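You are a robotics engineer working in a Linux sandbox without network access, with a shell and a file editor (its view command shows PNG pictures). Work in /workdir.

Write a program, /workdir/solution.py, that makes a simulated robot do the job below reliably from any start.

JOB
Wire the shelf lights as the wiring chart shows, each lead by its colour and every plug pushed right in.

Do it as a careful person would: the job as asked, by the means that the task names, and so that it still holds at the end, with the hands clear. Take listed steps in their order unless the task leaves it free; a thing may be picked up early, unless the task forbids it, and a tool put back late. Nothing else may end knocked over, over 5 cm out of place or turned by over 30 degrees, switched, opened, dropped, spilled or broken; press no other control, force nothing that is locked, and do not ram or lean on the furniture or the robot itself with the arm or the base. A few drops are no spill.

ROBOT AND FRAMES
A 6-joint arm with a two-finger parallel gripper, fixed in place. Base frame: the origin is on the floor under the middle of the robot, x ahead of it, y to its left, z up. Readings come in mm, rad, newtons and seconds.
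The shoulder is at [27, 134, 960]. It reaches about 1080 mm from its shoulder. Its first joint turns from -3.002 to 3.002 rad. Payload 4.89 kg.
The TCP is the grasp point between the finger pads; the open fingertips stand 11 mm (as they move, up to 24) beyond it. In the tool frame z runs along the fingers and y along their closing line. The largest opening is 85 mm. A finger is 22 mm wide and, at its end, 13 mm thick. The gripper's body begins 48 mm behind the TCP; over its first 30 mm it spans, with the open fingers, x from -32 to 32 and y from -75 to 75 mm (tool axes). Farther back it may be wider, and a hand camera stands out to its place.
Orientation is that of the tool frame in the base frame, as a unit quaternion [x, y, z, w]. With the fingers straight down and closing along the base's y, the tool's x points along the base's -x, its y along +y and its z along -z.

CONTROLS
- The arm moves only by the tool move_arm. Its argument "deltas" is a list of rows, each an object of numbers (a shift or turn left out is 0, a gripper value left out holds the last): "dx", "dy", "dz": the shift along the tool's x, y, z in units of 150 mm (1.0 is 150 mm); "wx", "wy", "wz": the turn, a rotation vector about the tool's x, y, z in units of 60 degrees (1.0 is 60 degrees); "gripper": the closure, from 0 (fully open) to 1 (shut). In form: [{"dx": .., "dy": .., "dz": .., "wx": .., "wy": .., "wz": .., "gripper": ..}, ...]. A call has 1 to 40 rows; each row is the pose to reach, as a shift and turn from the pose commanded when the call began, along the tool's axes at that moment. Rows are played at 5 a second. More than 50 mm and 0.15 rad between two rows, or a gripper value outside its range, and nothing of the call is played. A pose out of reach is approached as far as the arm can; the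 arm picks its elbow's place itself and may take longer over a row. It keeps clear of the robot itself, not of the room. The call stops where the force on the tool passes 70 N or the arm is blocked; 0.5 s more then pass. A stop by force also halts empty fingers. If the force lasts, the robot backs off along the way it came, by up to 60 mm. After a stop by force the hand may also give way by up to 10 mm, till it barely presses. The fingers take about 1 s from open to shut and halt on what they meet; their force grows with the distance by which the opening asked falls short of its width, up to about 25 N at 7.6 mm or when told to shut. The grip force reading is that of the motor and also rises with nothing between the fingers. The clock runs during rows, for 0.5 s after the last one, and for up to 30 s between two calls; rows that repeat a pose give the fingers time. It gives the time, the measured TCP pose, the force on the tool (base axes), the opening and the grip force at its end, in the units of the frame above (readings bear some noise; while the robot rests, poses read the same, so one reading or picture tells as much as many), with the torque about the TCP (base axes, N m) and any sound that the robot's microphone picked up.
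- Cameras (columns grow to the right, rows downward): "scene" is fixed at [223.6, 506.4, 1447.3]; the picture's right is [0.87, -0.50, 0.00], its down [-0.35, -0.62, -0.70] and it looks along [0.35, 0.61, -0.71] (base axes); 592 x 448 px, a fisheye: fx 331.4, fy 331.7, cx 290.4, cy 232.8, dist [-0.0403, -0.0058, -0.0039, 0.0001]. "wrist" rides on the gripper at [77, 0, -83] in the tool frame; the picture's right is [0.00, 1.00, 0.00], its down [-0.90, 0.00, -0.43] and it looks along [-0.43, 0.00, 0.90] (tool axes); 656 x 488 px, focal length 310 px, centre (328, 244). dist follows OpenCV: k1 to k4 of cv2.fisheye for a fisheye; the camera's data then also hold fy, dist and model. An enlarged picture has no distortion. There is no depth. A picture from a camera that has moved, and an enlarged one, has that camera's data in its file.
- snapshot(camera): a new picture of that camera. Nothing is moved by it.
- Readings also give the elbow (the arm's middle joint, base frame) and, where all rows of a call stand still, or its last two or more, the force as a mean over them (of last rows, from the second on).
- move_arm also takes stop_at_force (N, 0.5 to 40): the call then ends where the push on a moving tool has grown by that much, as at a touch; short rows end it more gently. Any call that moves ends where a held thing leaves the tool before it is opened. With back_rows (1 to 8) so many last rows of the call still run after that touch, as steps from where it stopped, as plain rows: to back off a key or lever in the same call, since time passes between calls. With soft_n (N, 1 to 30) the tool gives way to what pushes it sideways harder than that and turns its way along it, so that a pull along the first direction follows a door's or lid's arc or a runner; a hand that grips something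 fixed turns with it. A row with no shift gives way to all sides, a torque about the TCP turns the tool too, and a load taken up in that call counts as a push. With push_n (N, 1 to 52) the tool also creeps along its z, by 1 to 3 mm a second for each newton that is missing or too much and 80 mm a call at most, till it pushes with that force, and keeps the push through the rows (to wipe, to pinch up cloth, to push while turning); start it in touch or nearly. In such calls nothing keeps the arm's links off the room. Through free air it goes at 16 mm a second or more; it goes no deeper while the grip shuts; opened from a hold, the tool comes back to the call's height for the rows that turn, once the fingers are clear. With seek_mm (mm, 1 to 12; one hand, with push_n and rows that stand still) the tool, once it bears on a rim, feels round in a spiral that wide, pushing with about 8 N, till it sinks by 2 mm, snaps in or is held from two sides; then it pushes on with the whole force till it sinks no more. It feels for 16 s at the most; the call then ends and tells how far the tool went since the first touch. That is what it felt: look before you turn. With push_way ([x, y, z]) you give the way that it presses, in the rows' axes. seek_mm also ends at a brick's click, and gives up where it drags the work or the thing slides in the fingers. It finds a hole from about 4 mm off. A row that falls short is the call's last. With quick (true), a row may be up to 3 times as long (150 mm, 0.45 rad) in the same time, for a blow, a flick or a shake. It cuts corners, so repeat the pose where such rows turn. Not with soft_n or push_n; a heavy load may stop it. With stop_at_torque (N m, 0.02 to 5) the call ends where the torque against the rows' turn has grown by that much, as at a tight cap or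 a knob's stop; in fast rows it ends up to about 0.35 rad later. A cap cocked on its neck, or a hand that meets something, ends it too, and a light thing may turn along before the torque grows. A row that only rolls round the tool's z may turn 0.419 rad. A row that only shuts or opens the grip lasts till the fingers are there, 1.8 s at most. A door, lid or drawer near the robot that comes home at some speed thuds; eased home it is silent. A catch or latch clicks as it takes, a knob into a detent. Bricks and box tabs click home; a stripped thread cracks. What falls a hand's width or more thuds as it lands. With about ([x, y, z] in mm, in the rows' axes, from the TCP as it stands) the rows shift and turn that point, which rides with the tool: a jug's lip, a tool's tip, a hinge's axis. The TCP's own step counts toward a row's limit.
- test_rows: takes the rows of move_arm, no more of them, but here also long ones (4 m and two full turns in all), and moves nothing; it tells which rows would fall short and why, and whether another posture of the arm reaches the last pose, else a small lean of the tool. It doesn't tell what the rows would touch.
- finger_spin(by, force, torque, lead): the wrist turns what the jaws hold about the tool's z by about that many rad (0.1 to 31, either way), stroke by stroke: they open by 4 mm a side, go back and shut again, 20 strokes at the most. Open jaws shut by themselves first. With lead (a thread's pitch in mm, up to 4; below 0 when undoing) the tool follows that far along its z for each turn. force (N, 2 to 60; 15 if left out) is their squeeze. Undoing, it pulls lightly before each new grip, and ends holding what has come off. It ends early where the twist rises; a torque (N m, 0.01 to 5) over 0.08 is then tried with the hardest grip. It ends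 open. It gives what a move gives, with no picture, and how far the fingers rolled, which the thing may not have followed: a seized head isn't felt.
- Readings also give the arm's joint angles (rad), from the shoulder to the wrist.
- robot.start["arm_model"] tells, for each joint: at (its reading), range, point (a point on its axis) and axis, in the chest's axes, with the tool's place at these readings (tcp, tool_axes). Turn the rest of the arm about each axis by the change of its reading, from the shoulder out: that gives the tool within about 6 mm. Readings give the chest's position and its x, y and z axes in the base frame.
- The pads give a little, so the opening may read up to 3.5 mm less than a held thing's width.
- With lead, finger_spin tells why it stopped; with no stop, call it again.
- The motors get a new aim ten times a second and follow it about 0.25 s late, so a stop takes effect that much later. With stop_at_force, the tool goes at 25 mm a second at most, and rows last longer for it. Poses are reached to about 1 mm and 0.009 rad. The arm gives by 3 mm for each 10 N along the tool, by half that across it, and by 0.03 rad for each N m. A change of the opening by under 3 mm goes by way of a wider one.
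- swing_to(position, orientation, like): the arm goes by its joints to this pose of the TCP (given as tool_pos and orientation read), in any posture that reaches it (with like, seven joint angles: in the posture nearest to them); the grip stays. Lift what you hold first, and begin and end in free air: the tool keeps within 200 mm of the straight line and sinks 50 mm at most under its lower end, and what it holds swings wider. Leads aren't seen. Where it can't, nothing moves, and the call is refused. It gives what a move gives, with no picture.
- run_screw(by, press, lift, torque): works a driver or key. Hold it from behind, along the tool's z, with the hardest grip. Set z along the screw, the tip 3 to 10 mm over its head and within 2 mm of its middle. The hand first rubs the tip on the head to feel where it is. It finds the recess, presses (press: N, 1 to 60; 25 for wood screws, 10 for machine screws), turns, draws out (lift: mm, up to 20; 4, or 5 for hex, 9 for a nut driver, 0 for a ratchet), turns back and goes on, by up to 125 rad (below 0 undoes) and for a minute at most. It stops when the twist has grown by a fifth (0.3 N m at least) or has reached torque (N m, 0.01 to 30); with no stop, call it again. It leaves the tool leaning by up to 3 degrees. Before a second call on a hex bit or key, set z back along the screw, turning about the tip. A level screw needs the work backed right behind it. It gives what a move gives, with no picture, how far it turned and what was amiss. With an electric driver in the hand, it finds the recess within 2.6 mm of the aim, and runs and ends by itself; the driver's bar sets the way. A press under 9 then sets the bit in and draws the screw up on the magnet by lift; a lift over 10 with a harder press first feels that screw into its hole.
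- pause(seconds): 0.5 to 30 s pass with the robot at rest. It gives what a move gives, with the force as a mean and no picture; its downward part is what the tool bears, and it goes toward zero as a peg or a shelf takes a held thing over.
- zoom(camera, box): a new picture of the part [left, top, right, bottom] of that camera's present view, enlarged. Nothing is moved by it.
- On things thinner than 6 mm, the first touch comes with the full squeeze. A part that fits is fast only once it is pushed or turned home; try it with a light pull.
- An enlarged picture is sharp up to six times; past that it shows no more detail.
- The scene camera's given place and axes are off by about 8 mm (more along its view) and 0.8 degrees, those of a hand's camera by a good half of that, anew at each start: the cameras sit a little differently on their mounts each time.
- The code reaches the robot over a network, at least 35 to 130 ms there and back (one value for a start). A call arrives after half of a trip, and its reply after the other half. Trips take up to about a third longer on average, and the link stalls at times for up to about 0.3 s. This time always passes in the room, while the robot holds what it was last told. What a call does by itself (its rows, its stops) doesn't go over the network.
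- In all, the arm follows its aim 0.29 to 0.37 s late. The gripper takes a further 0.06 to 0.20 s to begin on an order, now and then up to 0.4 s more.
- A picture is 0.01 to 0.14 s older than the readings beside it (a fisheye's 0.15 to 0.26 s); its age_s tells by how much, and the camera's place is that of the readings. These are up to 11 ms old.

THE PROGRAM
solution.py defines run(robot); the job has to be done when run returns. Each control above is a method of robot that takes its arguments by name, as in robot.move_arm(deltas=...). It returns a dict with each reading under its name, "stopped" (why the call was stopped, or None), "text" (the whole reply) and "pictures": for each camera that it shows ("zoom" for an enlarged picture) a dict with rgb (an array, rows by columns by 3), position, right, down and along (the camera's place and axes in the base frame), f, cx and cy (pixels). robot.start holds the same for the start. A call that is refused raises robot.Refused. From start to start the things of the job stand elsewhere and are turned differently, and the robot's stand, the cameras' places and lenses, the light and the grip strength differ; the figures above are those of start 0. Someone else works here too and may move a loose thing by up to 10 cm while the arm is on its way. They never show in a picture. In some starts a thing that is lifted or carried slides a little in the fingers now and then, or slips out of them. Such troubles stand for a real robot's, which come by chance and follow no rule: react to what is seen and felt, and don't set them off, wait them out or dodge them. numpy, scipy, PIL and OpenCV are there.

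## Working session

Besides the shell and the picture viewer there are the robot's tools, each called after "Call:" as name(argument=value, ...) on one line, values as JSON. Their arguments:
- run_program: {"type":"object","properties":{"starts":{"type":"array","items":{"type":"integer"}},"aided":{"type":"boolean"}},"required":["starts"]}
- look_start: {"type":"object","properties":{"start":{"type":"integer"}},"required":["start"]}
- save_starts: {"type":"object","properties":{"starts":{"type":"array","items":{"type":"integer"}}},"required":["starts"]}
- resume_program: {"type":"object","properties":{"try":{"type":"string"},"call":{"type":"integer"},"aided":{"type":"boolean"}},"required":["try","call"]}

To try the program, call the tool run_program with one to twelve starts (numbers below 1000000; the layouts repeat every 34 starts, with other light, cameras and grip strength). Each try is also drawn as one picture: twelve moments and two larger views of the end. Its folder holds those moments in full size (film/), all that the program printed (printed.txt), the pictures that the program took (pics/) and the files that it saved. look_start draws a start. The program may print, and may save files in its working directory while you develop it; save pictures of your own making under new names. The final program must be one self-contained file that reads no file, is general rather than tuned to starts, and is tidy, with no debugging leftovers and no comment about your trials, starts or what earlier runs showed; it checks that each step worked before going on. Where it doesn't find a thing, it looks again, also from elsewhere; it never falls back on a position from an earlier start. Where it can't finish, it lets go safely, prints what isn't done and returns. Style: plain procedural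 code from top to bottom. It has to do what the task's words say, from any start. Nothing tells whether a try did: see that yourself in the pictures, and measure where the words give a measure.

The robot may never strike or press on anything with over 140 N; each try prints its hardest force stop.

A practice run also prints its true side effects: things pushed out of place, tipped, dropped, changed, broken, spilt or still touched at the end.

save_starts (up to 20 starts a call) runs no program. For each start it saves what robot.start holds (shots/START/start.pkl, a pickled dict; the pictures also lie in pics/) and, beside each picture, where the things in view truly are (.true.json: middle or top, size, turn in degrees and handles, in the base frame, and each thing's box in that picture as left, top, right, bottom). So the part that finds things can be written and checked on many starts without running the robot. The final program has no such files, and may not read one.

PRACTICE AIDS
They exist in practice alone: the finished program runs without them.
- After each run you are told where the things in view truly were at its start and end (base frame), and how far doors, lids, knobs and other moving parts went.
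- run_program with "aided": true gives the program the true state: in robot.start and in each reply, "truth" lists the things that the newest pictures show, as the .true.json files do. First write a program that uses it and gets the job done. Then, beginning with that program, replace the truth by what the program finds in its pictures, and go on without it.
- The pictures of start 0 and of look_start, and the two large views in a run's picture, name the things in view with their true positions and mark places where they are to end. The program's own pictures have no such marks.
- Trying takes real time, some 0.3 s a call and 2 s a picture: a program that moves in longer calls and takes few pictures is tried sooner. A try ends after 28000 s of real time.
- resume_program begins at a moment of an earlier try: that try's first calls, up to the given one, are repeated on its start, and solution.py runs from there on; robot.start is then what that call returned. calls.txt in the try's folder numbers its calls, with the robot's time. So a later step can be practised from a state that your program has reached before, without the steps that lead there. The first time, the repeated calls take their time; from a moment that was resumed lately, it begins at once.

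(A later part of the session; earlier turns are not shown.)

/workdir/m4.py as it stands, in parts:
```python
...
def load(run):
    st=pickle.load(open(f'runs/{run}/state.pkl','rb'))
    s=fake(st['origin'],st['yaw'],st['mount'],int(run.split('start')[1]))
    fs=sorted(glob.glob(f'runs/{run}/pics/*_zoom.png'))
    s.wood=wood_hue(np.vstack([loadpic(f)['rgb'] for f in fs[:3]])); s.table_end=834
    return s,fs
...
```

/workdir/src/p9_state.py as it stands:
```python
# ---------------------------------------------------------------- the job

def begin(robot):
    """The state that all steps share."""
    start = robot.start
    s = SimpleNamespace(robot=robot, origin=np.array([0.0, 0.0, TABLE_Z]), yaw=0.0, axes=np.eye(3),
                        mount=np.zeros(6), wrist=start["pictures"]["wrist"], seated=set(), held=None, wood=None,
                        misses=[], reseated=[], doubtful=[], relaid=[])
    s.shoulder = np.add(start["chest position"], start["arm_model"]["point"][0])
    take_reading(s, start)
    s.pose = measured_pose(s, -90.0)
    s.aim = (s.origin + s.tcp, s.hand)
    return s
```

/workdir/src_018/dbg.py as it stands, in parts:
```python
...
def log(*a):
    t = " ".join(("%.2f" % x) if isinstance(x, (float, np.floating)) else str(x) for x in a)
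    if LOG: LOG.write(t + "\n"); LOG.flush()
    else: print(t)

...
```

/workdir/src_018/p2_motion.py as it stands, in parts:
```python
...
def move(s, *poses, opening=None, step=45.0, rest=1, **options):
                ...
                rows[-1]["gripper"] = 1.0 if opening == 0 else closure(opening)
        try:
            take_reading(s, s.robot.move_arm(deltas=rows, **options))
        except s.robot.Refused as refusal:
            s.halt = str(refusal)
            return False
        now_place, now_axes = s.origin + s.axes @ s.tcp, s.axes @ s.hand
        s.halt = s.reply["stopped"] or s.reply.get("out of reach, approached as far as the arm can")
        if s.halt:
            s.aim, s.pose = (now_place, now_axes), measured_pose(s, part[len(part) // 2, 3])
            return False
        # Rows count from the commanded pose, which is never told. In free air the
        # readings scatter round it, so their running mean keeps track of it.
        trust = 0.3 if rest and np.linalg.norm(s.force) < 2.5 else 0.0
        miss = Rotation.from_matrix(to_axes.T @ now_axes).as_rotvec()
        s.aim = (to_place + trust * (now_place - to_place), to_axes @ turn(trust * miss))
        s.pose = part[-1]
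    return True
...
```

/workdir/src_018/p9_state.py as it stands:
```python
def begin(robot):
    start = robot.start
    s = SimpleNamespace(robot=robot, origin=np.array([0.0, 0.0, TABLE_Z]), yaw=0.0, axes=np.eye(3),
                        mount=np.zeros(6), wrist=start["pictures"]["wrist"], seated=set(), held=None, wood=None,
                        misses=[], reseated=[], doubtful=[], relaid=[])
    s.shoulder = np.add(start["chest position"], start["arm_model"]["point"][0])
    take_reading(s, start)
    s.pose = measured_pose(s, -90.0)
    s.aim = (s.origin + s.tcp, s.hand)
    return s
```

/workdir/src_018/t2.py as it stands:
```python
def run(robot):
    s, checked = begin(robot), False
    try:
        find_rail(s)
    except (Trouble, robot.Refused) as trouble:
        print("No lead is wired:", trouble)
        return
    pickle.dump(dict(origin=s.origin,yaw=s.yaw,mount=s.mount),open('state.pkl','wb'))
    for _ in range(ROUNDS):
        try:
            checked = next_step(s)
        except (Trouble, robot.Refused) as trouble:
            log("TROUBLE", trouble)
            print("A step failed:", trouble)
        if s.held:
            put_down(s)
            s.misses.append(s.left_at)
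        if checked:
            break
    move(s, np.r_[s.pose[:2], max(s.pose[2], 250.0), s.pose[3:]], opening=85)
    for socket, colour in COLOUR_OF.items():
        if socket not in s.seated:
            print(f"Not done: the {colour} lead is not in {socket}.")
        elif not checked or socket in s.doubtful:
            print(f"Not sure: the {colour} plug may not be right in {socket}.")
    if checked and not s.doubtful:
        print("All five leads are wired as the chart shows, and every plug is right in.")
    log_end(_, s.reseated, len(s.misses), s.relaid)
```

Call:
run_program(starts=[100,101,102,103,104,105,106,107,108,109,110,111], aided=false)

```text
start 100: the program ran to its end; ended at 695 s after 305 calls; force stops 0; side effects: none; picture: runs/019_start100/film.png
truly, at the start (base frame, mm): red lead middle [390.0, 598.0, 743.0]; red plug middle [279.0, 664.0, 747.0], turned 21.0 degrees; red plug middle [427.0, 722.0, 747.0], turned 21.0 degrees; black lead middle [715.0, 636.0, 743.0]; black plug middle [624.0, 714.0, 747.0], turned 16.0 degrees; black plug middle [751.0, 751.0, 747.0], turned 16.0 degrees; blue lead middle [-20.0, 610.0, 743.0]; blue plug middle [-10.0, 720.0, 747.0], turned -35.0 degrees; blue plug middle [80.0, 657.0, 747.0], turned -35.0 degrees; yellow lead middle [197.0, 615.0, 743.0]; yellow plug middle [146.0, 700.0, 747.0], turned 7.0 degrees; yellow plug middle [226.0, 710.0, 747.0], turned 7.0 degrees; green lead middle [554.0, 609.0, 743.0]; green plug middle [480.0, 674.0, 747.0], turned 25.0 degrees; green plug middle [552.0, 708.0, 747.0], turned 25.0 degrees; bottle cap middle [-188.0, 690.0, 910.0], turned -105.0 degrees
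truly, at the end (base frame, mm): red lead middle [206.0, 698.0, 758.0]; red plug middle [85.0, 783.0, 784.0], turned 0.0 degrees; red plug middle [328.0, 783.0, 784.0], turned 0.0 degrees; black lead middle [258.0, 698.0, 764.0]; black plug middle [153.0, 785.0, 784.0], turned 0.0 degrees; black plug middle [366.0, 785.0, 784.0], turned 0.0 degrees; blue lead middle [323.0, 696.0, 761.0]; blue plug middle [240.0, 782.0, 784.0], turned 0.0 degrees; blue plug middle [404.0, 782.0, 784.0], turned 0.0 degrees; yellow lead middle [475.0, 696.0, 763.0]; yellow plug middle [442.0, 783.0, 784.0], turned 0.0 degrees; yellow plug middle [507.0, 783.0, 784.0], turned 0.0 degrees; green lead middle [636.0, 696.0, 762.0]; green plug middle [603.0, 783.0, 784.0], turned 0.0 degrees; green plug middle [667.0, 783.0, 784.0], turned 0.0 degrees; wiring chart middle [390.0, 1047.0, 953.0], turned 0.0 degrees
All five leads are wired as the chart shows, and every plug is right in.

start 101: the program ran to its end; ended at 741 s after 325 calls; force stops 0; side effects: none; picture: runs/019_start101/film.png
truly, at the start (base frame, mm): red lead middle [532.0, 515.0, 743.0]; black lead middle [717.0, 489.0, 743.0]; blue lead middle [110.0, 517.0, 743.0]; blue plug middle [109.0, 627.0, 747.0], turned -29.0 degrees; blue plug middle [205.0, 573.0, 747.0], turned -29.0 degrees; yellow lead middle [323.0, 477.0, 743.0]; green lead middle [655.0, 561.0, 746.0]
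truly, at the end (base frame, mm): red lead middle [309.0, 597.0, 760.0]; black lead middle [358.0, 600.0, 759.0]; blue lead middle [421.0, 595.0, 763.0]; yellow lead middle [573.0, 596.0, 763.0]; yellow plug middle [542.0, 683.0, 784.0], turned 0.0 degrees; yellow plug middle [607.0, 683.0, 784.0], turned 0.0 degrees; green lead middle [729.0, 598.0, 765.0]; green plug middle [703.0, 683.0, 784.0], turned 0.0 degrees; green plug middle [767.0, 683.0, 784.0], turned 0.0 degrees; wiring chart middle [504.0, 939.0, 953.0], turned 1.0 degrees
All five leads are wired as the chart shows, and every plug is right in.

start 102: the program ran to its end; ended at 699 s after 305 calls; force stops 0; side effects: none; picture: runs/019_start102/film.png
truly, at the start (base frame, mm): red lead middle [224.0, 592.0, 743.0]; red plug middle [150.0, 699.0, 747.0], turned -3.0 degrees; red plug middle [310.0, 690.0, 747.0], turned -3.0 degrees; black lead middle [500.0, 495.0, 740.0]; black plug middle [479.0, 614.0, 748.0], turned -23.0 degrees; black plug middle [600.0, 561.0, 747.0], turned -23.0 degrees; blue lead middle [-26.0, 542.0, 743.0]; blue plug middle [-84.0, 636.0, 747.0], turned 2.0 degrees; blue plug middle [26.0, 640.0, 747.0], turned 2.0 degrees; yellow lead middle [95.0, 540.0, 743.0]; yellow plug middle [105.0, 639.0, 747.0], turned -29.0 degrees; yellow plug middle [175.0, 600.0, 747.0], turned -29.0 degrees; green lead middle [481.0, 590.0, 743.0]; green plug middle [434.0, 677.0, 747.0], turned 5.0 degrees; green plug middle [514.0, 683.0, 747.0], turned 5.0 degrees; bottle cap middle [-238.0, 640.0, 910.0], turned -105.0 degrees
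truly, at the end (base frame, mm): red lead middle [156.0, 648.0, 758.0]; red plug middle [35.0, 733.0, 784.0], turned 0.0 degrees; red plug middle [278.0, 733.0, 784.0], turned 0.0 degrees; black lead middle [211.0, 647.0, 765.0]; black plug middle [103.0, 735.0, 784.0], turned 0.0 degrees; black plug middle [316.0, 735.0, 784.0], turned 0.0 degrees; blue lead middle [273.0, 646.0, 761.0]; blue plug middle [190.0, 732.0, 784.0], turned 0.0 degrees; blue plug middle [354.0, 732.0, 784.0], turned 0.0 degrees; yellow lead middle [424.0, 646.0, 763.0]; yellow plug middle [392.0, 733.0, 784.0], turned 0.0 degrees; yellow plug middle [457.0, 733.0, 784.0], turned 0.0 degrees; green lead middle [586.0, 646.0, 762.0]; green plug middle [553.0, 733.0, 784.0], turned 0.0 degrees; green plug middle [617.0, 733.0, 784.0], turned 0.0 degrees; wiring chart middle [335.0, 990.0, 953.0], turned 2.0 degrees
All five leads are wired as the chart shows, and every plug is right in.

start 103: the program ran to its end; ended at 876 s after 377 calls; force stops 1, the hardest at 70 N; side effects: none; picture: runs/019_start103/film.png
truly, at the start (base frame, mm): red lead middle [352.0, 492.0, 746.0]; red plug middle [377.0, 524.0, 748.0], turned -82.0 degrees; red plug middle [447.0, 598.0, 747.0], turned -19.0 degrees; black lead middle [761.0, 530.0, 743.0]; black plug middle [670.0, 609.0, 747.0], turned 16.0 degrees; black plug middle [797.0, 645.0, 747.0], turned 16.0 degrees; blue lead middle [2.0, 522.0, 743.0]; blue plug middle [-3.0, 632.0, 747.0], turned -27.0 degrees; blue plug middle [94.0, 582.0, 747.0], turned -27.0 degrees; yellow lead middle [233.0, 459.0, 744.0]; yellow plug middle [154.0, 527.0, 747.0], turned 32.0 degrees; yellow plug middle [205.0, 533.0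, 748.0], turned 53.0 degrees; green lead middle [439.0, 551.0, 743.0]; green plug middle [428.0, 649.0, 747.0], turned -17.0 degrees; green plug middle [505.0, 625.0, 747.0], turned -17.0 degrees; bottle cap middle [-188.0, 590.0, 910.0], turned -105.0 degrees
truly, at the end (base frame, mm): red lead middle [200.0, 607.0, 773.0]; black lead middle [258.0, 600.0, 759.0]; blue lead middle [322.0, 595.0, 762.0]; blue plug middle [404.0, 682.0, 784.0], turned 0.0 degrees; yellow lead middle [473.0, 596.0, 762.0]; yellow plug middle [442.0, 682.0, 783.0], turned 0.0 degrees; yellow plug middle [507.0, 683.0, 784.0], turned 0.0 degrees; green lead middle [634.0, 596.0, 762.0]; green plug middle [603.0, 683.0, 784.0], turned 0.0 degrees; green plug middle [667.0, 683.0, 784.0], turned 0.0 degrees; wiring chart middle [390.0, 947.0, 953.0], turned 0.0 degrees
All five leads are wired as the chart shows, and every plug is right in.

start 104: the program ran to its end; ended at 732 s after 307 calls; force stops 0; side effects: none; picture: runs/019_start104/film.png
truly, at the start (base frame, mm): red lead middle [619.0, 124.0, 743.0]; red plug middle [640.0, 251.0, 747.0], turned -47.0 degrees; red plug middle [749.0, 134.0, 747.0], turned -47.0 degrees; black lead middle [723.0, -109.0, 740.0]; black plug middle [757.0, 6.0, 747.0], turned -49.0 degrees; black plug middle [843.0, -94.0, 747.0], turned -49.0 degrees; blue lead middle [367.0, 381.0, 743.0]; yellow lead middle [456.0, 215.0, 743.0]; yellow plug middle [434.0, 312.0, 747.0], turned -11.0 degrees; yellow plug middle [513.0, 297.0, 747.0], turned -11.0 degrees; green lead middle [581.0, 77.0, 745.0]; green plug middle [608.0, 179.0, 748.0], turned -33.0 degrees; green plug middle [672.0, 111.0, 748.0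], turned -44.0 degrees
truly, at the end (base frame, mm): red lead middle [498.0, 348.0, 757.0]; red plug middle [644.0, 322.0, 784.0], turned -45.0 degrees; black lead middle [537.0, 310.0, 760.0]; black plug middle [672.0, 296.0, 784.0], turned -45.0 degrees; blue lead middle [578.0, 265.0, 761.0]; blue plug middle [581.0, 384.0, 784.0], turned -45.0 degrees; blue plug middle [697.0, 268.0, 784.0], turned -45.0 degrees; yellow lead middle [686.0, 156.0, 763.0]; yellow plug middle [725.0, 241.0, 784.0], turned -45.0 degrees; yellow plug middle [771.0, 195.0, 784.0], turned -45.0 degrees; green lead middle [799.0, 44.0, 762.0]; green plug middle [838.0, 127.0, 784.0], turned -45.0 degrees; green plug middle [884.0, 82.0, 784.0], turned -45.0 degrees; wiring chart middle [874.0, 464.0, 953.0], turned -45.0 degrees
All five leads are wired as the chart shows, and every plug is right in.

start 105: the program ran to its end; ended at 722 s after 304 calls; force stops 0; side effects: none; picture: runs/019_start105/film.png
truly, at the start (base frame, mm): red lead middle [373.0, 490.0, 743.0]; red plug middle [256.0, 547.0, 747.0], turned 26.0 degrees; red plug middle [400.0, 617.0, 747.0], turned 26.0 degrees; black lead middle [679.0, 448.0, 742.0]; black plug middle [591.0, 531.0, 747.0], turned 14.0 degrees; black plug middle [720.0, 562.0, 747.0], turned 14.0 degrees; blue lead middle [-78.0, 574.0, 743.0]; blue plug middle [-106.0, 681.0, 747.0], turned -15.0 degrees; blue plug middle [0.0, 651.0, 747.0], turned -15.0 degrees; yellow lead middle [166.0, 482.0, 743.0]; yellow plug middle [101.0, 556.0, 747.0], turned 18.0 degrees; yellow plug middle [177.0, 580.0, 747.0], turned 18.0 degrees; green lead middle [516.0, 554.0, 743.0]; green plug middle [451.0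, 628.0, 747.0], turned 18.0 degrees; green plug middle [527.0, 653.0, 747.0], turned 18.0 degrees; bottle cap middle [-238.0, 685.0, 933.0], turned -20.0 degrees
truly, at the end (base frame, mm): red lead middle [157.0, 598.0, 758.0]; red plug middle [35.0, 683.0, 784.0], turned 0.0 degrees; red plug middle [278.0, 683.0, 784.0], turned 0.0 degrees; black lead middle [211.0, 597.0, 765.0]; black plug middle [103.0, 685.0, 784.0], turned 0.0 degrees; black plug middle [316.0, 685.0, 784.0], turned 0.0 degrees; blue lead middle [273.0, 596.0, 761.0]; blue plug middle [190.0, 682.0, 784.0], turned 0.0 degrees; blue plug middle [354.0, 682.0, 784.0], turned 0.0 degrees; yellow lead middle [425.0, 596.0, 763.0]; yellow plug middle [392.0, 683.0, 784.0], turned 0.0 degrees; yellow plug middle [457.0, 683.0, 784.0], turned 0.0 degrees; green lead middle [586.0, 596.0, 762.0]; green plug middle [553.0, 683.0, 784.0], turned 0.0 degrees; green plug middle [617.0, 683.0, 784.0], turned 0.0 degrees; wiring chart middle [340.0, 947.0, 953.0], turned 0.0 degrees
All five leads are wired as the chart shows, and every plug is right in.

start 106: the program ran to its end; ended at 721 s after 321 calls; force stops 0; side effects: none; picture: runs/019_start106/film.png
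truly, at the start (base frame, mm): red lead middle [352.0, 576.0, 743.0]; red plug middle [291.0, 691.0, 747.0], turned -10.0 degrees; red plug middle [449.0, 663.0, 747.0], turned -10.0 degrees; black lead middle [699.0, 471.0, 735.0]; black plug middle [617.0, 557.0, 748.0], turned 10.0 degrees; black plug middle [747.0, 580.0, 747.0], turned 10.0 degrees; blue lead middle [90.0, 549.0, 743.0]; blue plug middle [97.0, 659.0, 747.0], turned -34.0 degrees; blue plug middle [189.0, 598.0, 747.0], turned -34.0 degrees; yellow lead middle [299.0, 515.0, 744.0]; yellow plug middle [263.0, 607.0, 747.0], turned -2.0 degrees; yellow plug middle [343.0, 605.0, 748.0], turned -3.0 degrees; green lead middle [425.0, 479.0, 739.0]; green plug middle [404.0, 576.0, 747.0], turned -12.0 degrees; green plug middle [483.0, 559.0, 747.0], turned -12.0 degrees
truly, at the end (base frame, mm): red lead middle [199.0, 645.0, 768.0]; red plug middle [328.0, 733.0, 784.0], turned 0.0 degrees; red plug middle [85.0, 733.0, 784.0], turned 180.0 degrees; black lead middle [261.0, 648.0, 764.0]; black plug middle [153.0, 735.0, 784.0], turned 0.0 degrees; black plug middle [366.0, 735.0, 784.0], turned 0.0 degrees; blue lead middle [322.0, 646.0, 760.0]; blue plug middle [240.0, 732.0, 784.0], turned 0.0 degrees; blue plug middle [404.0, 732.0, 784.0], turned 0.0 degrees; yellow lead middle [475.0, 646.0, 763.0]; yellow plug middle [442.0, 733.0, 784.0], turned 0.0 degrees; yellow plug middle [507.0, 733.0, 784.0], turned 0.0 degrees; green lead middle [637.0, 646.0, 763.0]; green plug middle [603.0, 733.0, 784.0], turned 0.0 degrees; green plug middle [667.0, 733.0, 784.0], turned 0.0 degrees; wiring chart middle [390.0, 997.0, 953.0], turned 0.0 degrees
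All five leads are wired as the chart shows, and every plug is right in.

start 107: the program ran to its end; ended at 730 s after 303 calls; force stops 0; side effects: none; picture: runs/019_start107/film.png
truly, at the start (base frame, mm): red lead middle [290.0, 465.0, 743.0]; red plug middle [285.0, 593.0, 747.0], turned -35.0 degrees; red plug middle [416.0, 502.0, 747.0], turned -36.0 degrees; black lead middle [711.0, 438.0, 743.0]; black plug middle [654.0, 544.0, 747.0], turned -5.0 degrees; black plug middle [785.0, 533.0, 747.0], turned -5.0 degrees; blue lead middle [13.0, 428.0, 743.0]; blue plug middle [87.0, 510.0, 747.0], turned -12.0 degrees; yellow lead middle [318.0, 392.0, 743.0]; yellow plug middle [260.0, 472.0, 748.0], turned 12.0 degrees; yellow plug middle [336.0, 490.0, 748.0], turned 13.0 degrees; green lead middle [427.0, 489.0, 743.0]; green plug middle [410.0, 586.0, 747.0], turned -14.0 degrees; green plug middle [488.0, 567.0, 747.0], turned -14.0 degrees
truly, at the end (base frame, mm): red lead middle [205.0, 548.0, 758.0]; black lead middle [261.0, 549.0, 760.0]; black plug middle [366.0, 635.0, 784.0], turned 0.0 degrees; blue lead middle [323.0, 546.0, 761.0]; blue plug middle [404.0, 632.0, 784.0], turned 0.0 degrees; yellow lead middle [475.0, 546.0, 763.0]; yellow plug middle [442.0, 633.0, 784.0], turned 0.0 degrees; yellow plug middle [507.0, 633.0, 784.0], turned 0.0 degrees; green lead middle [634.0, 546.0, 762.0]; green plug middle [603.0, 633.0, 784.0], turned 0.0 degrees; green plug middle [667.0, 633.0, 784.0], turned 0.0 degrees; wiring chart middle [393.0, 890.0, 953.0], turned 1.0 degrees
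All five leads are wired as the chart shows, and every plug is right in.

start 108: the program ran to its end; ended at 745 s after 323 calls; force stops 0; side effects: none; picture: runs/019_start108/film.png
truly, at the start (base frame, mm): red lead middle [490.0, 509.0, 743.0]; red plug middle [393.0, 596.0, 747.0], turned 10.0 degrees; red plug middle [551.0, 623.0, 747.0], turned 10.0 degrees; black lead middle [719.0, 463.0, 743.0]; black plug middle [631.0, 545.0, 747.0], turned 13.0 degrees; black plug middle [760.0, 576.0, 747.0], turned 13.0 degrees; blue lead middle [235.0, 429.0, 739.0]; blue plug middle [179.0, 523.0, 747.0], turned 1.0 degrees; blue plug middle [289.0, 524.0, 747.0], turned 1.0 degrees; yellow lead middle [270.0, 533.0, 743.0]; yellow plug middle [249.0, 629.0, 747.0], turned -11.0 degrees; yellow plug middle [327.0, 614.0, 747.0], turned -11.0 degrees; green lead middle [637.0, 543.0, 743.0]; green plug middle [592.0, 631.0, 747.0], turned 3.0 degrees; green plug middle [672.0, 636.0, 747.0], turned 3.0 degrees
truly, at the end (base frame, mm): red lead middle [305.0, 598.0, 758.0]; red plug middle [185.0, 683.0, 784.0], turned 0.0 degrees; red plug middle [428.0, 683.0, 784.0], turned 0.0 degrees; black lead middle [361.0, 598.0, 763.0]; black plug middle [253.0, 685.0, 784.0], turned 0.0 degrees; black plug middle [466.0, 685.0, 784.0], turned 0.0 degrees; blue lead middle [421.0, 596.0, 761.0]; blue plug middle [340.0, 682.0, 784.0], turned 0.0 degrees; blue plug middle [504.0, 682.0, 784.0], turned 0.0 degrees; yellow lead middle [569.0, 596.0, 764.0]; yellow plug middle [542.0, 683.0, 784.0], turned 0.0 degrees; yellow plug middle [607.0, 683.0, 784.0], turned -162.0 degrees; green lead middle [736.0, 597.0, 762.0]; green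 plug middle [703.0, 683.0, 784.0], turned 0.0 degrees; green plug middle [767.0, 683.0, 784.0], turned 0.0 degrees; wiring chart middle [490.0, 947.0, 953.0], turned 0.0 degrees
All five leads are wired as the chart shows, and every plug is right in.

start 109: the program ran to its end; ended at 684 s after 308 calls; force stops 0; side effects: none; picture: runs/019_start109/film.png
truly, at the start (base frame, mm): red lead middle [329.0, 553.0, 744.0]; red plug middle [240.0, 645.0, 747.0], turned 8.0 degrees; red plug middle [397.0, 666.0, 747.0], turned 4.0 degrees; black lead middle [621.0, 529.0, 743.0]; black plug middle [601.0, 647.0, 747.0], turned -24.0 degrees; black plug middle [722.0, 594.0, 747.0], turned -24.0 degrees; yellow lead middle [115.0, 531.0, 743.0]; yellow plug middle [110.0, 630.0, 747.0], turned -21.0 degrees; yellow plug middle [185.0, 602.0, 747.0], turned -21.0 degrees; green lead middle [408.0, 561.0, 743.0]; green plug middle [357.0, 646.0, 747.0], turned 7.0 degrees; green plug middle [437.0, 656.0, 747.0], turned 7.0 degrees
truly, at the end (base frame, mm): red lead middle [150.0, 646.0, 762.0]; red plug middle [278.0, 733.0, 784.0], turned 0.0 degrees; black lead middle [207.0, 649.0, 761.0]; black plug middle [103.0, 735.0, 784.0], turned 0.0 degrees; black plug middle [316.0, 735.0, 784.0], turned 0.0 degrees; blue lead middle [272.0, 645.0, 765.0]; blue plug middle [190.0, 732.0, 784.0], turned 0.0 degrees; blue plug middle [354.0, 732.0, 784.0], turned 0.0 degrees; yellow lead middle [425.0, 646.0, 763.0]; yellow plug middle [392.0, 733.0, 784.0], turned 0.0 degrees; yellow plug middle [457.0, 733.0, 784.0], turned 0.0 degrees; green lead middle [584.0, 646.0, 762.0]; green plug middle [553.0, 733.0, 784.0], turned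 0.0 degrees; green plug middle [617.0, 733.0, 784.0], turned 0.0 degrees; wiring chart middle [340.0, 997.0, 953.0], turned 0.0 degrees
All five leads are wired as the chart shows, and every plug is right in.

start 110: the program ran to its end; ended at 787 s after 326 calls; force stops 0; side effects: none; picture: runs/019_start110/film.png
truly, at the start (base frame, mm): red lead middle [442.0, 643.0, 743.0]; red plug middle [376.0, 754.0, 747.0], turned -7.0 degrees; red plug middle [534.0, 734.0, 747.0], turned -7.0 degrees; black lead middle [644.0, 562.0, 743.0]; black plug middle [543.0, 628.0, 747.0], turned 23.0 degrees; black plug middle [664.0, 681.0, 747.0], turned 24.0 degrees; blue lead middle [-2.0, 574.0, 743.0]; blue plug middle [-15.0, 683.0, 747.0], turned -23.0 degrees; blue plug middle [86.0, 640.0, 747.0], turned -23.0 degrees; yellow lead middle [187.0, 595.0, 743.0]; yellow plug middle [176.0, 693.0, 747.0], turned -17.0 degrees; yellow plug middle [252.0, 670.0, 747.0], turned -17.0 degrees; green lead middle [430.0, 584.0, 745.0]; green plug middle [420.0, 683.0, 748.0], turned -18.0 degrees; green plug middle [495.0, 656.0, 748.0], turned -17.0 degrees; bottle cap middle [-188.0, 690.0, 910.0], turned -105.0 degrees
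truly, at the end (base frame, mm): red lead middle [207.0, 698.0, 757.0]; red plug middle [85.0, 783.0, 784.0], turned 0.0 degrees; red plug middle [328.0, 783.0, 784.0], turned 0.0 degrees; black lead middle [259.0, 699.0, 761.0]; black plug middle [153.0, 785.0, 784.0], turned 0.0 degrees; black plug middle [366.0, 785.0, 784.0], turned 0.0 degrees; blue lead middle [323.0, 697.0, 761.0]; blue plug middle [240.0, 782.0, 784.0], turned 0.0 degrees; blue plug middle [404.0, 782.0, 784.0], turned 0.0 degrees; yellow lead middle [475.0, 696.0, 763.0]; yellow plug middle [442.0, 783.0, 784.0], turned 0.0 degrees; yellow plug middle [507.0, 783.0, 784.0], turned 0.0 degrees; green lead middle [624.0, 697.0, 765.0]; green plug middle [603.0, 783.0, 784.0], turned 0.0 degrees; green plug middle [667.0, 783.0, 784.0], turned 176.0 degrees; wiring chart middle [390.0, 1047.0, 953.0], turned 0.0 degrees
All five leads are wired as the chart shows, and every plug is right in.

start 111: the program ran to its end; ended at 696 s after 305 calls; force stops 0; side effects: none; picture: runs/019_start111/film.png
truly, at the start (base frame, mm): red lead middle [376.0, 627.0, 743.0]; red plug middle [452.0, 732.0, 747.0], turned 2.0 degrees; black lead middle [625.0, 552.0, 744.0]; black plug middle [541.0, 640.0, 748.0], turned 11.0 degrees; black plug middle [672.0, 663.0, 747.0], turned 10.0 degrees; blue lead middle [-1.0, 605.0, 743.0]; blue plug middle [-36.0, 710.0, 747.0], turned -11.0 degrees; blue plug middle [72.0, 688.0, 747.0], turned -11.0 degrees; yellow lead middle [215.0, 589.0, 743.0]; yellow plug middle [156.0, 668.0, 747.0], turned 13.0 degrees; yellow plug middle [234.0, 686.0, 747.0], turned 13.0 degrees; green lead middle [557.0, 601.0, 743.0]; green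 plug middle [503.0, 684.0, 747.0], turned 9.0 degrees; green plug middle [582.0, 697.0, 747.0], turned 9.0 degrees
truly, at the end (base frame, mm): red lead middle [206.0, 698.0, 758.0]; black lead middle [261.0, 697.0, 765.0]; blue lead middle [323.0, 696.0, 761.0]; blue plug middle [240.0, 782.0, 784.0], turned 0.0 degrees; blue plug middle [404.0, 782.0, 784.0], turned 0.0 degrees; yellow lead middle [475.0, 696.0, 763.0]; yellow plug middle [442.0, 783.0, 784.0], turned 0.0 degrees; yellow plug middle [507.0, 783.0, 784.0], turned 0.0 degrees; green lead middle [636.0, 696.0, 762.0]; green plug middle [603.0, 783.0, 784.0], turned 0.0 degrees; green plug middle [667.0, 783.0, 784.0], turned 0.0 degrees; wiring chart middle [397.0, 1035.0, 953.0], turned 0.0 degrees
All five leads are wired as the chart shows, and every plug is right in.
```

```bash
cd /workdir && head -5 runs/019_start103/calls.txt | cut -c1-250; grep -n -iE "stop|force" runs/019_start103/calls.txt | grep -v stop_at_force | head -20 | cut -c1-300; cat runs/019_start103/printed.txt; ls runs/019_start103/pics | wc -l
```

```text
1 0.9 s move_arm
2 2.6 s move_arm
3 2.7 s snapshot
4 11.3 s move_arm
5 11.3 s snapshot
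All five leads are wired as the chart shows, and every plug is right in.
206
```

View /workdir/runs/019_start103/film.png

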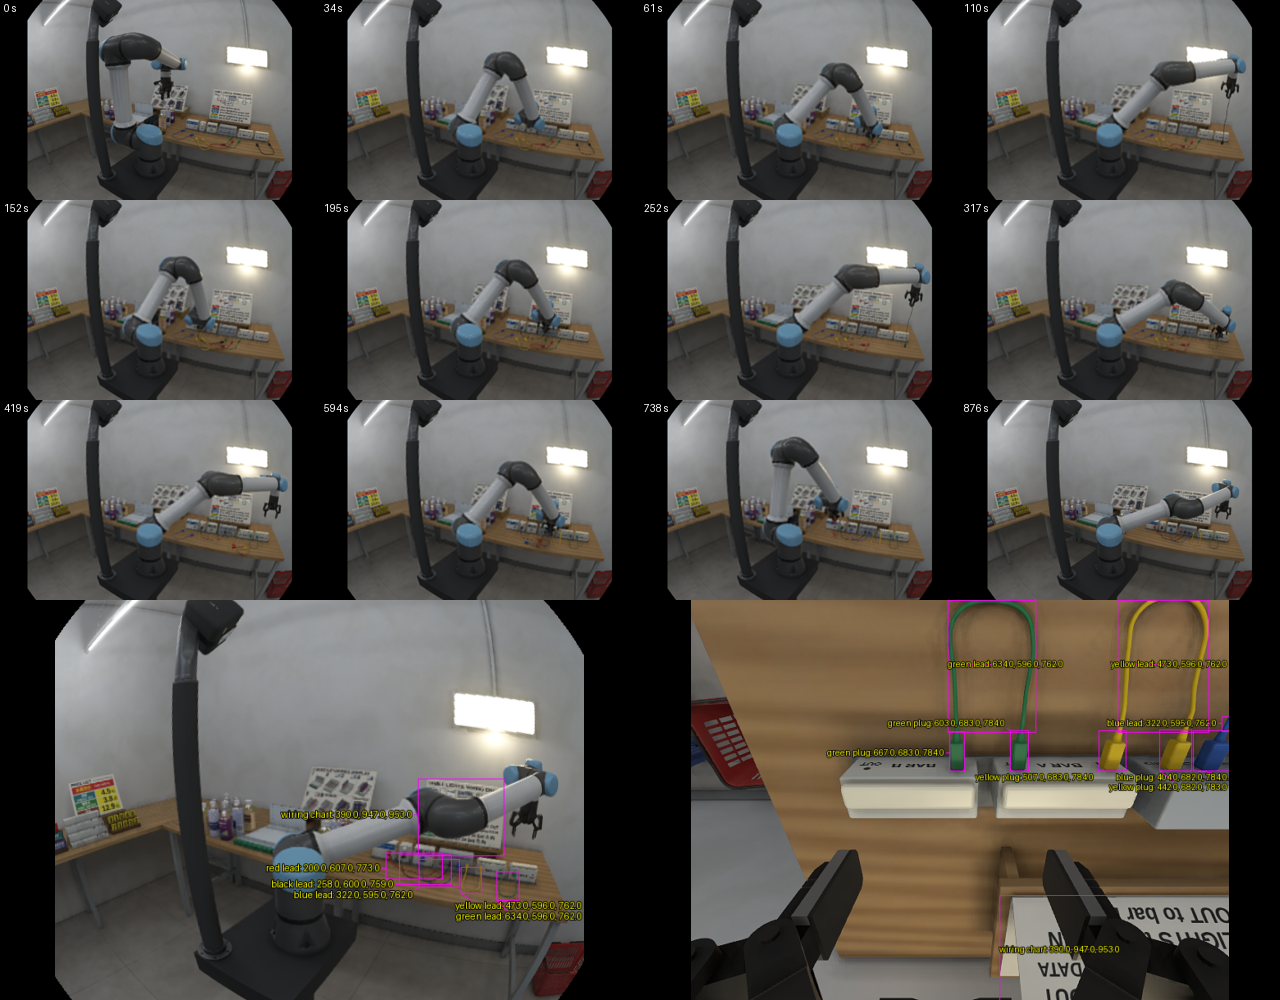

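```bash
cd /workdir && awk '{printf "%s:%s:%s ", $1,$2,substr($4,1,1); if (NF>4) printf "[%s] ", $0}' runs/019_start103/calls.txt | fold -w 200; echo; ls runs/019_start103 runs/019_start103/pics | head -40 | tr '\n' ' '; cat runs/019_start103/pics/$(ls runs/019_start103/pics | grep json | sed -n 20p) | head -c 800
```

```text
1:0.9:m 2:2.6:m 3:2.7:s 4:11.3:m 5:11.3:s 6:19.5:m 7:19.5:s 8:21.5:m 9:21.5:s 10:24.1:m 11:24.2:s 12:27.1:m 13:27.1:s 14:30.4:m 15:30.5:s 16:33.5:m 17:33.6:s 18:37.0:m 19:37.1:s 20:41.8:m 21:41.9:z 22
:44.4:m 23:44.4:z 24:46.9:m 25:47.0:z 26:54.9:m 27:54.9:z 28:58.1:m 29:58.2:z 30:59.6:m 31:61.1:m 32:62.6:m 33:66.7:m 34:68.6:m 35:69.7:m 36:70.6:m 37:73.7:m 38:73.8:z 39:76.3:m 40:76.3:z 41:78.8:m 42
:78.9:z 43:86.2:m 44:86.2:z 45:89.2:m 46:89.2:z 47:91.1:m 48:92.7:m 49:93.8:m 50:110.3:m 51:123.2:m 52:134.9:m 53:140.1:m 54:140.2:z 55:143.0:m 56:144.9:m 57:146.6:m 58:148.3:m 59:149.9:m 60:151.7:m 6
1:153.3:m 62:154.8:m 63:156.1:m 64:157.0:m 65:159.5:m 66:159.6:z 67:162.1:m 68:162.2:z 69:164.7:m 70:164.7:z 71:172.4:m 72:172.4:z 73:175.6:m 74:175.7:z 75:177.1:m 76:178.7:m 77:179.8:m 78:183.4:m 79:
185.3:m 80:185.4:z 81:187.8:m 82:189.7:m 83:191.4:m 84:193.1:m 85:194.8:m 86:196.5:m 87:198.2:m 88:199.7:m 89:201.4:m 90:202.3:m 91:205.2:m 92:205.3:z 93:207.8:m 94:207.8:z 95:210.4:m 96:210.4:z 97:21
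7.1:m 98:217.1:z 99:220.3:m 100:220.4:z 101:221.9:m 102:223.5:m 103:224.6:m 104:238.9:m 105:252.4:m 106:265.1:m 107:269.8:m 108:269.9:z 109:272.3:m 110:274.2:m 111:275.9:m 112:277.6:m 113:279.3:m 114:
281.0:m 115:282.5:m 116:283.8:m 117:284.7:m 118:287.0:m 119:287.1:z 120:289.6:m 121:289.6:z 122:292.1:m 123:292.2:z 124:300.1:m 125:300.1:z 126:303.4:m 127:303.4:z 128:304.8:m 129:306.4:m 130:307.5:m 
131:311.3:m 132:314.2:m 133:314.3:z 134:316.8:m 135:318.8:m 136:320.4:m 137:322.1:m 138:323.8:m 139:325.5:m 140:327.0:m 141:328.5:m 142:330.0:m 143:330.9:m 144:333.2:m 145:333.3:z 146:335.8:m 147:335.
9:z 148:338.4:m 149:338.4:z 150:343.8:m 151:343.8:z 152:347.3:m 153:347.3:z 154:348.8:m 155:350.4:m 156:351.4:m 157:366.0:m 158:382.3:m 159:396.5:m 160:401.2:m 161:401.3:z 162:403.7:m 163:405.6:m 164:
407.3:m 165:409.0:m 166:410.7:m 167:412.4:m 168:413.9:m 169:415.4:m 170:416.3:m 171:419.2:m 172:419.2:z 173:421.8:m 174:421.8:z 175:424.3:m 176:424.4:z 177:431.2:m 178:431.2:z 179:434.4:m 180:434.5:z 
181:435.8:m 182:437.4:m 183:438.5:m 184:442.3:m 185:445.1:m 186:445.2:z 187:447.6:m 188:449.4:m 189:451.1:m 190:452.8:m 191:454.5:m 192:456.2:m 193:457.7:m 194:459.5:m 195:460.4:m 196:463.1:m 197:463.
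1:z 198:465.6:m 199:465.7:z 200:468.2:m 201:468.3:z 202:474.7:m 203:475.8:m 204:477.4:m 205:478.5:m 206:497.0:m 207:506.1:m 208:522.0:m 209:523.5:m 210:524.6:m 211:528.7:m 212:528.8:z 213:531.3:m 214:
531.4:z 215:533.9:m 216:533.9:z 217:540.3:m 218:540.3:z 219:543.5:m 220:543.5:z 221:545.0:m 222:546.5:m 223:547.6:m 224:563.1:m 225:580.2:m 226:584.9:m 227:585.0:z 228:587.4:m 229:589.3:m 230:591.0:m 
231:592.7:m 232:594.4:m 233:596.1:m 234:597.6:m 235:599.1:m 236:600.0:m 237:602.9:m 238:602.9:z 239:605.5:m 240:605.5:z 241:608.0:m 242:608.1:z 243:613.7:m 244:613.7:z 245:616.9:m 246:616.9:z 247:618.
4:m 248:619.9:m 249:621.4:m 250:625.6:m 251:628.4:m 252:628.5:z 253:630.9:m 254:632.8:m 255:634.5:m 256:636.2:m 257:637.7:m 258:639.4:m 259:640.9:m 260:642.4:m 261:643.9:m 262:644.8:m 263:647.3:m 264:
647.3:z 265:649.8:m 266:649.9:z 267:652.4:m 268:652.5:z 269:658.5:m 270:658.6:z 271:663.8:m 272:663.9:z 273:665.3:m 274:666.9:m 275:668.4:m 276:676.0:m 277:677.1:m 278:678.0:m 279:681.3:m 280:684.4:m 
281:684.5:z 282:687.0:m 283:687.0:z 284:689.5:m 285:689.6:z 286:696.2:m 287:696.3:z 288:700.1:m 289:700.1:z 290:701.6:m 291:703.2:m 292:704.3:m 293:721.9:m 294:738.0:m 295:743.0:m 296:743.1:z 297:745.
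5:m 298:747.4:m 299:749.1:m 300:750.8:m 301:752.5:m 302:754.2:m 303:755.7:m 304:757.2:m 305:758.1:m 306:760.2:m 307:760.3:z 308:762.8:m 309:762.8:z 310:765.3:m 311:765.4:z 312:771.5:m 313:771.5:z 314:
775.2:m 315:775.3:z 316:776.8:m 317:778.4:m 318:780.1:m 319:787.3:m 320:792.9:m 321:792.9:z 322:797.1:m 323:800.3:m 324:801.8:m 325:802.7:m 326:805.6:m 327:805.7:z 328:808.2:m 329:808.3:z 330:810.9:m 
331:811.0:z 332:816.6:m 333:816.6:z 334:819.7:m 335:819.8:z 336:821.2:m 337:822.8:m 338:823.9:m 339:828.3:m 340:830.7:m 341:830.8:z 342:833.2:m 343:835.1:m 344:836.8:m 345:838.5:m 346:840.2:m 347:841.
9:m 348:843.4:m 349:844.7:m 350:845.6:m 351:848.3:m 352:848.4:z 353:850.9:m 354:851.0:z 355:853.5:m 356:853.5:z 357:859.3:m 358:859.4:z 359:861.1:m 360:861.1:z 361:862.8:m 362:862.9:z 363:864.5:m 364:
864.6:z 365:866.1:m 366:866.1:z 367:867.6:m 368:867.7:z 369:869.1:m 370:869.2:z 371:870.9:m 372:870.9:z 373:872.8:m 374:872.9:z 375:874.7:m 376:874.8:z 377:876.3:m 
runs/019_start103: calls.txt film film.png pics printed.txt solution.py  runs/019_start103/pics: 000_scene.json 000_scene.png 000_wrist.json 000_wrist.png 003_wrist.json 003_wrist.png 006_wrist.json 006_wrist.png 009_wrist.json 009_wrist.png 011_wrist.json 011_wrist.png 013_wrist.json 013_wrist.png 016_wrist.json 016_wrist.png 018_wrist.json 018_wrist.png 021_wrist.json 021_wrist.png 023_wrist.json 023_wrist.png 026_zoom.json 026_zoom.png 028_zoom.json 028_zoom.png 031_zoom.json 031_zoom.png 034_zoom.json 034_zoom.png 036_zoom.json {"position": [687.9, 556.2, 949.7], "right": [-0.9403, -0.3405, -0.0009], "down": [-0.3201, 0.8832, 0.3428], "along": [-0.1159, 0.3226, -0.9394], "f": 917.2, "cx": 339.8, "cy": 325.3, "age_s": 0.089}
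```

```bash
cd /workdir && cat mont.py; ls runs/019_start103/pics/*.png | xargs -n1 basename | tr '\n' ' '; python - <<'EOF'
import json,glob
for f in sorted(glob.glob('/workdir/runs/019_start103/pics/*zoom.json'))[-45:]:
    j=json.load(open(f)); print(f[-13:-10],j['position'],round(j['f']), end=' | ')
EOF
```

```text
import sys,cv2,numpy as np
def mont(files,out,cols=3,scale=1.0,labels=None):
    ims=[cv2.imread(f) if isinstance(f,str) else f for f in files]
    ims=[cv2.resize(i,None,fx=scale,fy=scale,interpolation=cv2.INTER_AREA if scale<1 else cv2.INTER_CUBIC) for i in ims]
    h=max(i.shape[0] for i in ims);w=max(i.shape[1] for i in ims)
    rows=(len(ims)+cols-1)//cols
    M=np.zeros((rows*h,cols*w,3),np.uint8)
    for k,i in enumerate(ims):
        i=i.copy()
        if labels: cv2.putText(i,str(labels[k]),(5,20),0,0.6,(0,255,255),2)
        M[k//cols*h:k//cols*h+i.shape[0],k%cols*w:k%cols*w+i.shape[1]]=i
    cv2.imwrite(out,M)
if __name__=='__main__':
    mont(sys.argv[4:],sys.argv[1],int(sys.argv[2]),float(sys.argv[3]),[f.split('/')[-1] for f in sys.argv[4:]])
000_scene.png 000_wrist.png 003_wrist.png 006_wrist.png 009_wrist.png 011_wrist.png 013_wrist.png 016_wrist.png 018_wrist.png 021_wrist.png 023_wrist.png 026_zoom.png 028_zoom.png 031_zoom.png 034_zoom.png 036_zoom.png 048_zoom.png 050_zoom.png 053_zoom.png 056_zoom.png 058_zoom.png 070_zoom.png 084_zoom.png 087_zoom.png 089_zoom.png 092_zoom.png 094_zoom.png 101_zoom.png 115_zoom.png 117_zoom.png 119_zoom.png 122_zoom.png 124_zoom.png 135_zoom.png 147_zoom.png 149_zoom.png 151_zoom.png 154_zoom.png 156_zoom.png 162_zoom.png 175_zoom.png 178_zoom.png 180_zoom.png 182_zoom.png 184_zoom.png 194_zoom.png 206_zoom.png 208_zoom.png 210_zoom.png 212_zoom.png 214_zoom.png 221_zoom.png 232_zoom.png 235_zoom.png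 237_zoom.png 250_zoom.png 252_zoom.png 254_zoom.png 256_zoom.png 258_zoom.png 266_zoom.png 278_zoom.png 280_zoom.png 282_zoom.png 284_zoom.png 286_zoom.png 293_zoom.png 305_zoom.png 307_zoom.png 309_zoom.png 311_zoom.png 314_zoom.png 323_zoom.png 325_zoom.png 327_zoom.png 329_zoom.png 332_zoom.png 340_zoom.png 351_zoom.png 353_zoom.png 355_zoom.png 357_zoom.png 359_zoom.png 366_zoom.png 372_zoom.png 374_zoom.png 376_zoom.png 378_zoom.png 381_zoom.png 387_zoom.png 398_zoom.png 400_zoom.png 402_zoom.png 404_zoom.png 406_zoom.png 408_zoom.png 411_zoom.png 413_zoom.png 415_zoom.png 417_zoom.png 419_zoom.png 421_zoom.png 423_zoom.png 256 [66.0, 534.3, 952.8] 929 | 258 [40.4, 478.7, 837.5] 1183 | 266 [402.8, 499.3, 902.0] 1119 | 278 [703.0, 454.7, 1102.3] 500 | 280 [396.5, 500.7, 1116.4] 502 | 282 [87.7, 500.3, 1119.0] 505 | 284 [292.2, 486.2, 950.2] 921 | 286 [353.1, 466.8, 836.2] 1193 | 293 [240.7, 497.2, 902.0] 1113 | 305 [86.3, 503.2, 1118.4] 503 | 307 [394.9, 500.0, 1115.6] 500 | 309 [705.4, 455.8, 1102.2] 500 | 311 [256.5, 515.5, 951.3] 924 | 314 [321.0, 631.0, 835.3] 1183 | 323 [84.7, 500.9, 1116.6] 502 | 325 [397.9, 499.7, 1117.3] 503 | 327 [706.4, 456.6, 1104.1] 500 | 329 [246.5, 527.2, 951.4] 924 | 332 [184.4, 530.1, 838.0] 1198 | 340 [86.0, 497.6, 905.6] 1138 | 351 [86.6, 500.5, 1116.8] 503 | 353 [396.0, 501.4, 1117.7] 503 | 355 [704.1, 456.5, 1102.2] 500 | 357 [49.6, 608.1, 950.1] 921 | 359 [32.7, 636.0, 880.8] 1234 | 366 [329.0, 548.4, 930.1] 1077 | 372 [84.0, 499.6, 1118.4] 505 | 374 [394.1, 500.8, 1115.6] 500 | 376 [707.2, 455.7, 1102.5] 500 | 378 [246.3, 514.1, 951.1] 921 | 381 [263.0, 508.0, 908.2] 1273 | 387 [327.1, 500.8, 900.7] 1082 | 398 [85.6, 499.2, 1116.1] 502 | 400 [395.0, 500.4, 1116.2] 502 | 402 [705.2, 454.2, 1098.6] 495 | 404 [82.9, 667.2, 996.1]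 1416 | 406 [152.9, 667.3, 995.7] 1416 | 408 [241.9, 670.2, 993.5] 1402 | 411 [329.3, 667.2, 993.9] 1404 | 413 [366.8, 668.0, 995.5] 1414 | 415 [405.5, 667.5, 995.6] 1416 | 417 [443.0, 666.2, 994.7] 1414 | 419 [507.8, 641.4, 992.2] 1414 | 421 [604.6, 615.4, 985.2] 1414 | 423 [667.6, 593.4, 975.5] 1402 | 
```

```bash
cd /workdir && P=runs/019_start103/pics; python mont.py v/a.jpg 4 0.6 $P/305_zoom.png $P/307_zoom.png $P/311_zoom.png $P/314_zoom.png $P/323_zoom.png $P/325_zoom.png $P/351_zoom.png $P/357_zoom.png $P/359_zoom.png $P/366_zoom.png $P/372_zoom.png $P/374_zoom.png $P/378_zoom.png $P/381_zoom.png $P/398_zoom.png $P/400_zoom.png
```

```text
(no output)
```

View /workdir/v/a.jpg

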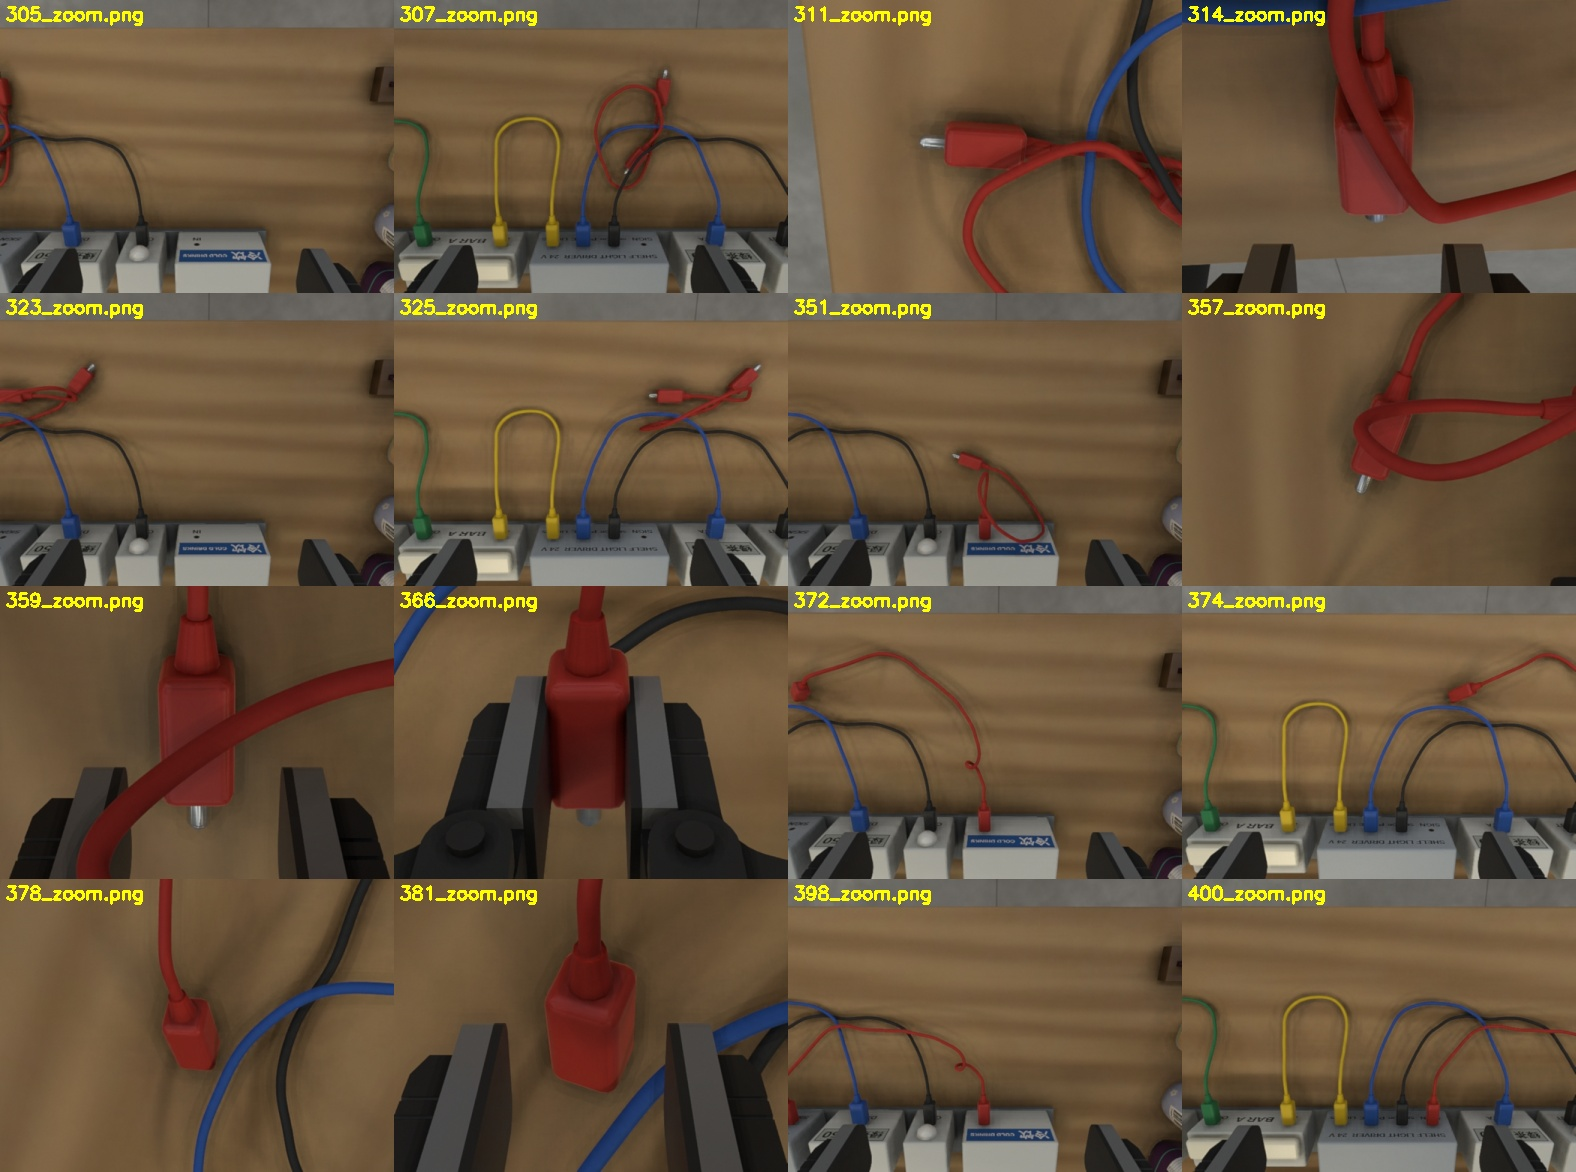

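```bash
cd /workdir && cp solution.py solution_019.py && python - <<'EOF'
p='src/p2_motion.py'
t=open(p).read()
a="        if s.halt:\n"
t=t.replace(a,a+'            log("  HALT", s.halt, "t", s.reply["time"], "tcp", s.tcp, "to", part[-1], "F", s.force, "w", s.width, options)\n')
open(p,'w').write(t)
EOF
sed -i '1i\\n' src/p9_state.py; sh build.sh t2.py && python -m py_compile solution.py && echo ok
```

```text
ok
```

Call:
run_program(starts=[103], aided=false)

```text
start 103: the program ran to its end; ended at 832 s after 350 calls; force stops 0; side effects: none; picture: runs/020_start103/film.png
truly, at the start (base frame, mm): red lead middle [352.0, 492.0, 746.0]; red plug middle [377.0, 524.0, 748.0], turned -82.0 degrees; red plug middle [447.0, 598.0, 747.0], turned -19.0 degrees; black lead middle [761.0, 530.0, 743.0]; black plug middle [670.0, 609.0, 747.0], turned 16.0 degrees; black plug middle [797.0, 645.0, 747.0], turned 16.0 degrees; blue lead middle [2.0, 522.0, 743.0]; blue plug middle [-3.0, 632.0, 747.0], turned -27.0 degrees; blue plug middle [94.0, 582.0, 747.0], turned -27.0 degrees; yellow lead middle [233.0, 459.0, 744.0]; yellow plug middle [154.0, 527.0, 747.0], turned 32.0 degrees; yellow plug middle [205.0, 533.0, 748.0], turned 53.0 degrees; green lead middle [439.0, 551.0, 743.0]; green plug middle [428.0, 649.0, 747.0], turned -17.0 degrees; green plug middle [505.0, 625.0, 747.0], turned -17.0 degrees; bottle cap middle [-188.0, 590.0, 910.0], turned -105.0 degrees
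truly, at the end (base frame, mm): red lead middle [208.0, 598.0, 762.0]; black lead middle [258.0, 600.0, 759.0]; blue lead middle [322.0, 596.0, 762.0]; blue plug middle [404.0, 682.0, 784.0], turned 0.0 degrees; yellow lead middle [473.0, 596.0, 763.0]; yellow plug middle [442.0, 683.0, 784.0], turned 0.0 degrees; yellow plug middle [507.0, 683.0, 784.0], turned 0.0 degrees; green lead middle [635.0, 596.0, 762.0]; green plug middle [603.0, 683.0, 784.0], turned 0.0 degrees; green plug middle [667.0, 683.0, 784.0], turned 0.0 degrees; wiring chart middle [390.0, 947.0, 953.0], turned 0.0 degrees
All five leads are wired as the chart shows, and every plug is right in.
13 [] 2 ['red']
```

```bash
cd /workdir && cat > solution.py <<'EOF'
def run(robot):
    print(robot.start["text"][:1500])
    robot.snapshot(camera="wrist")
    robot.snapshot(camera="scene")
EOF
```

```text
(no output)
```

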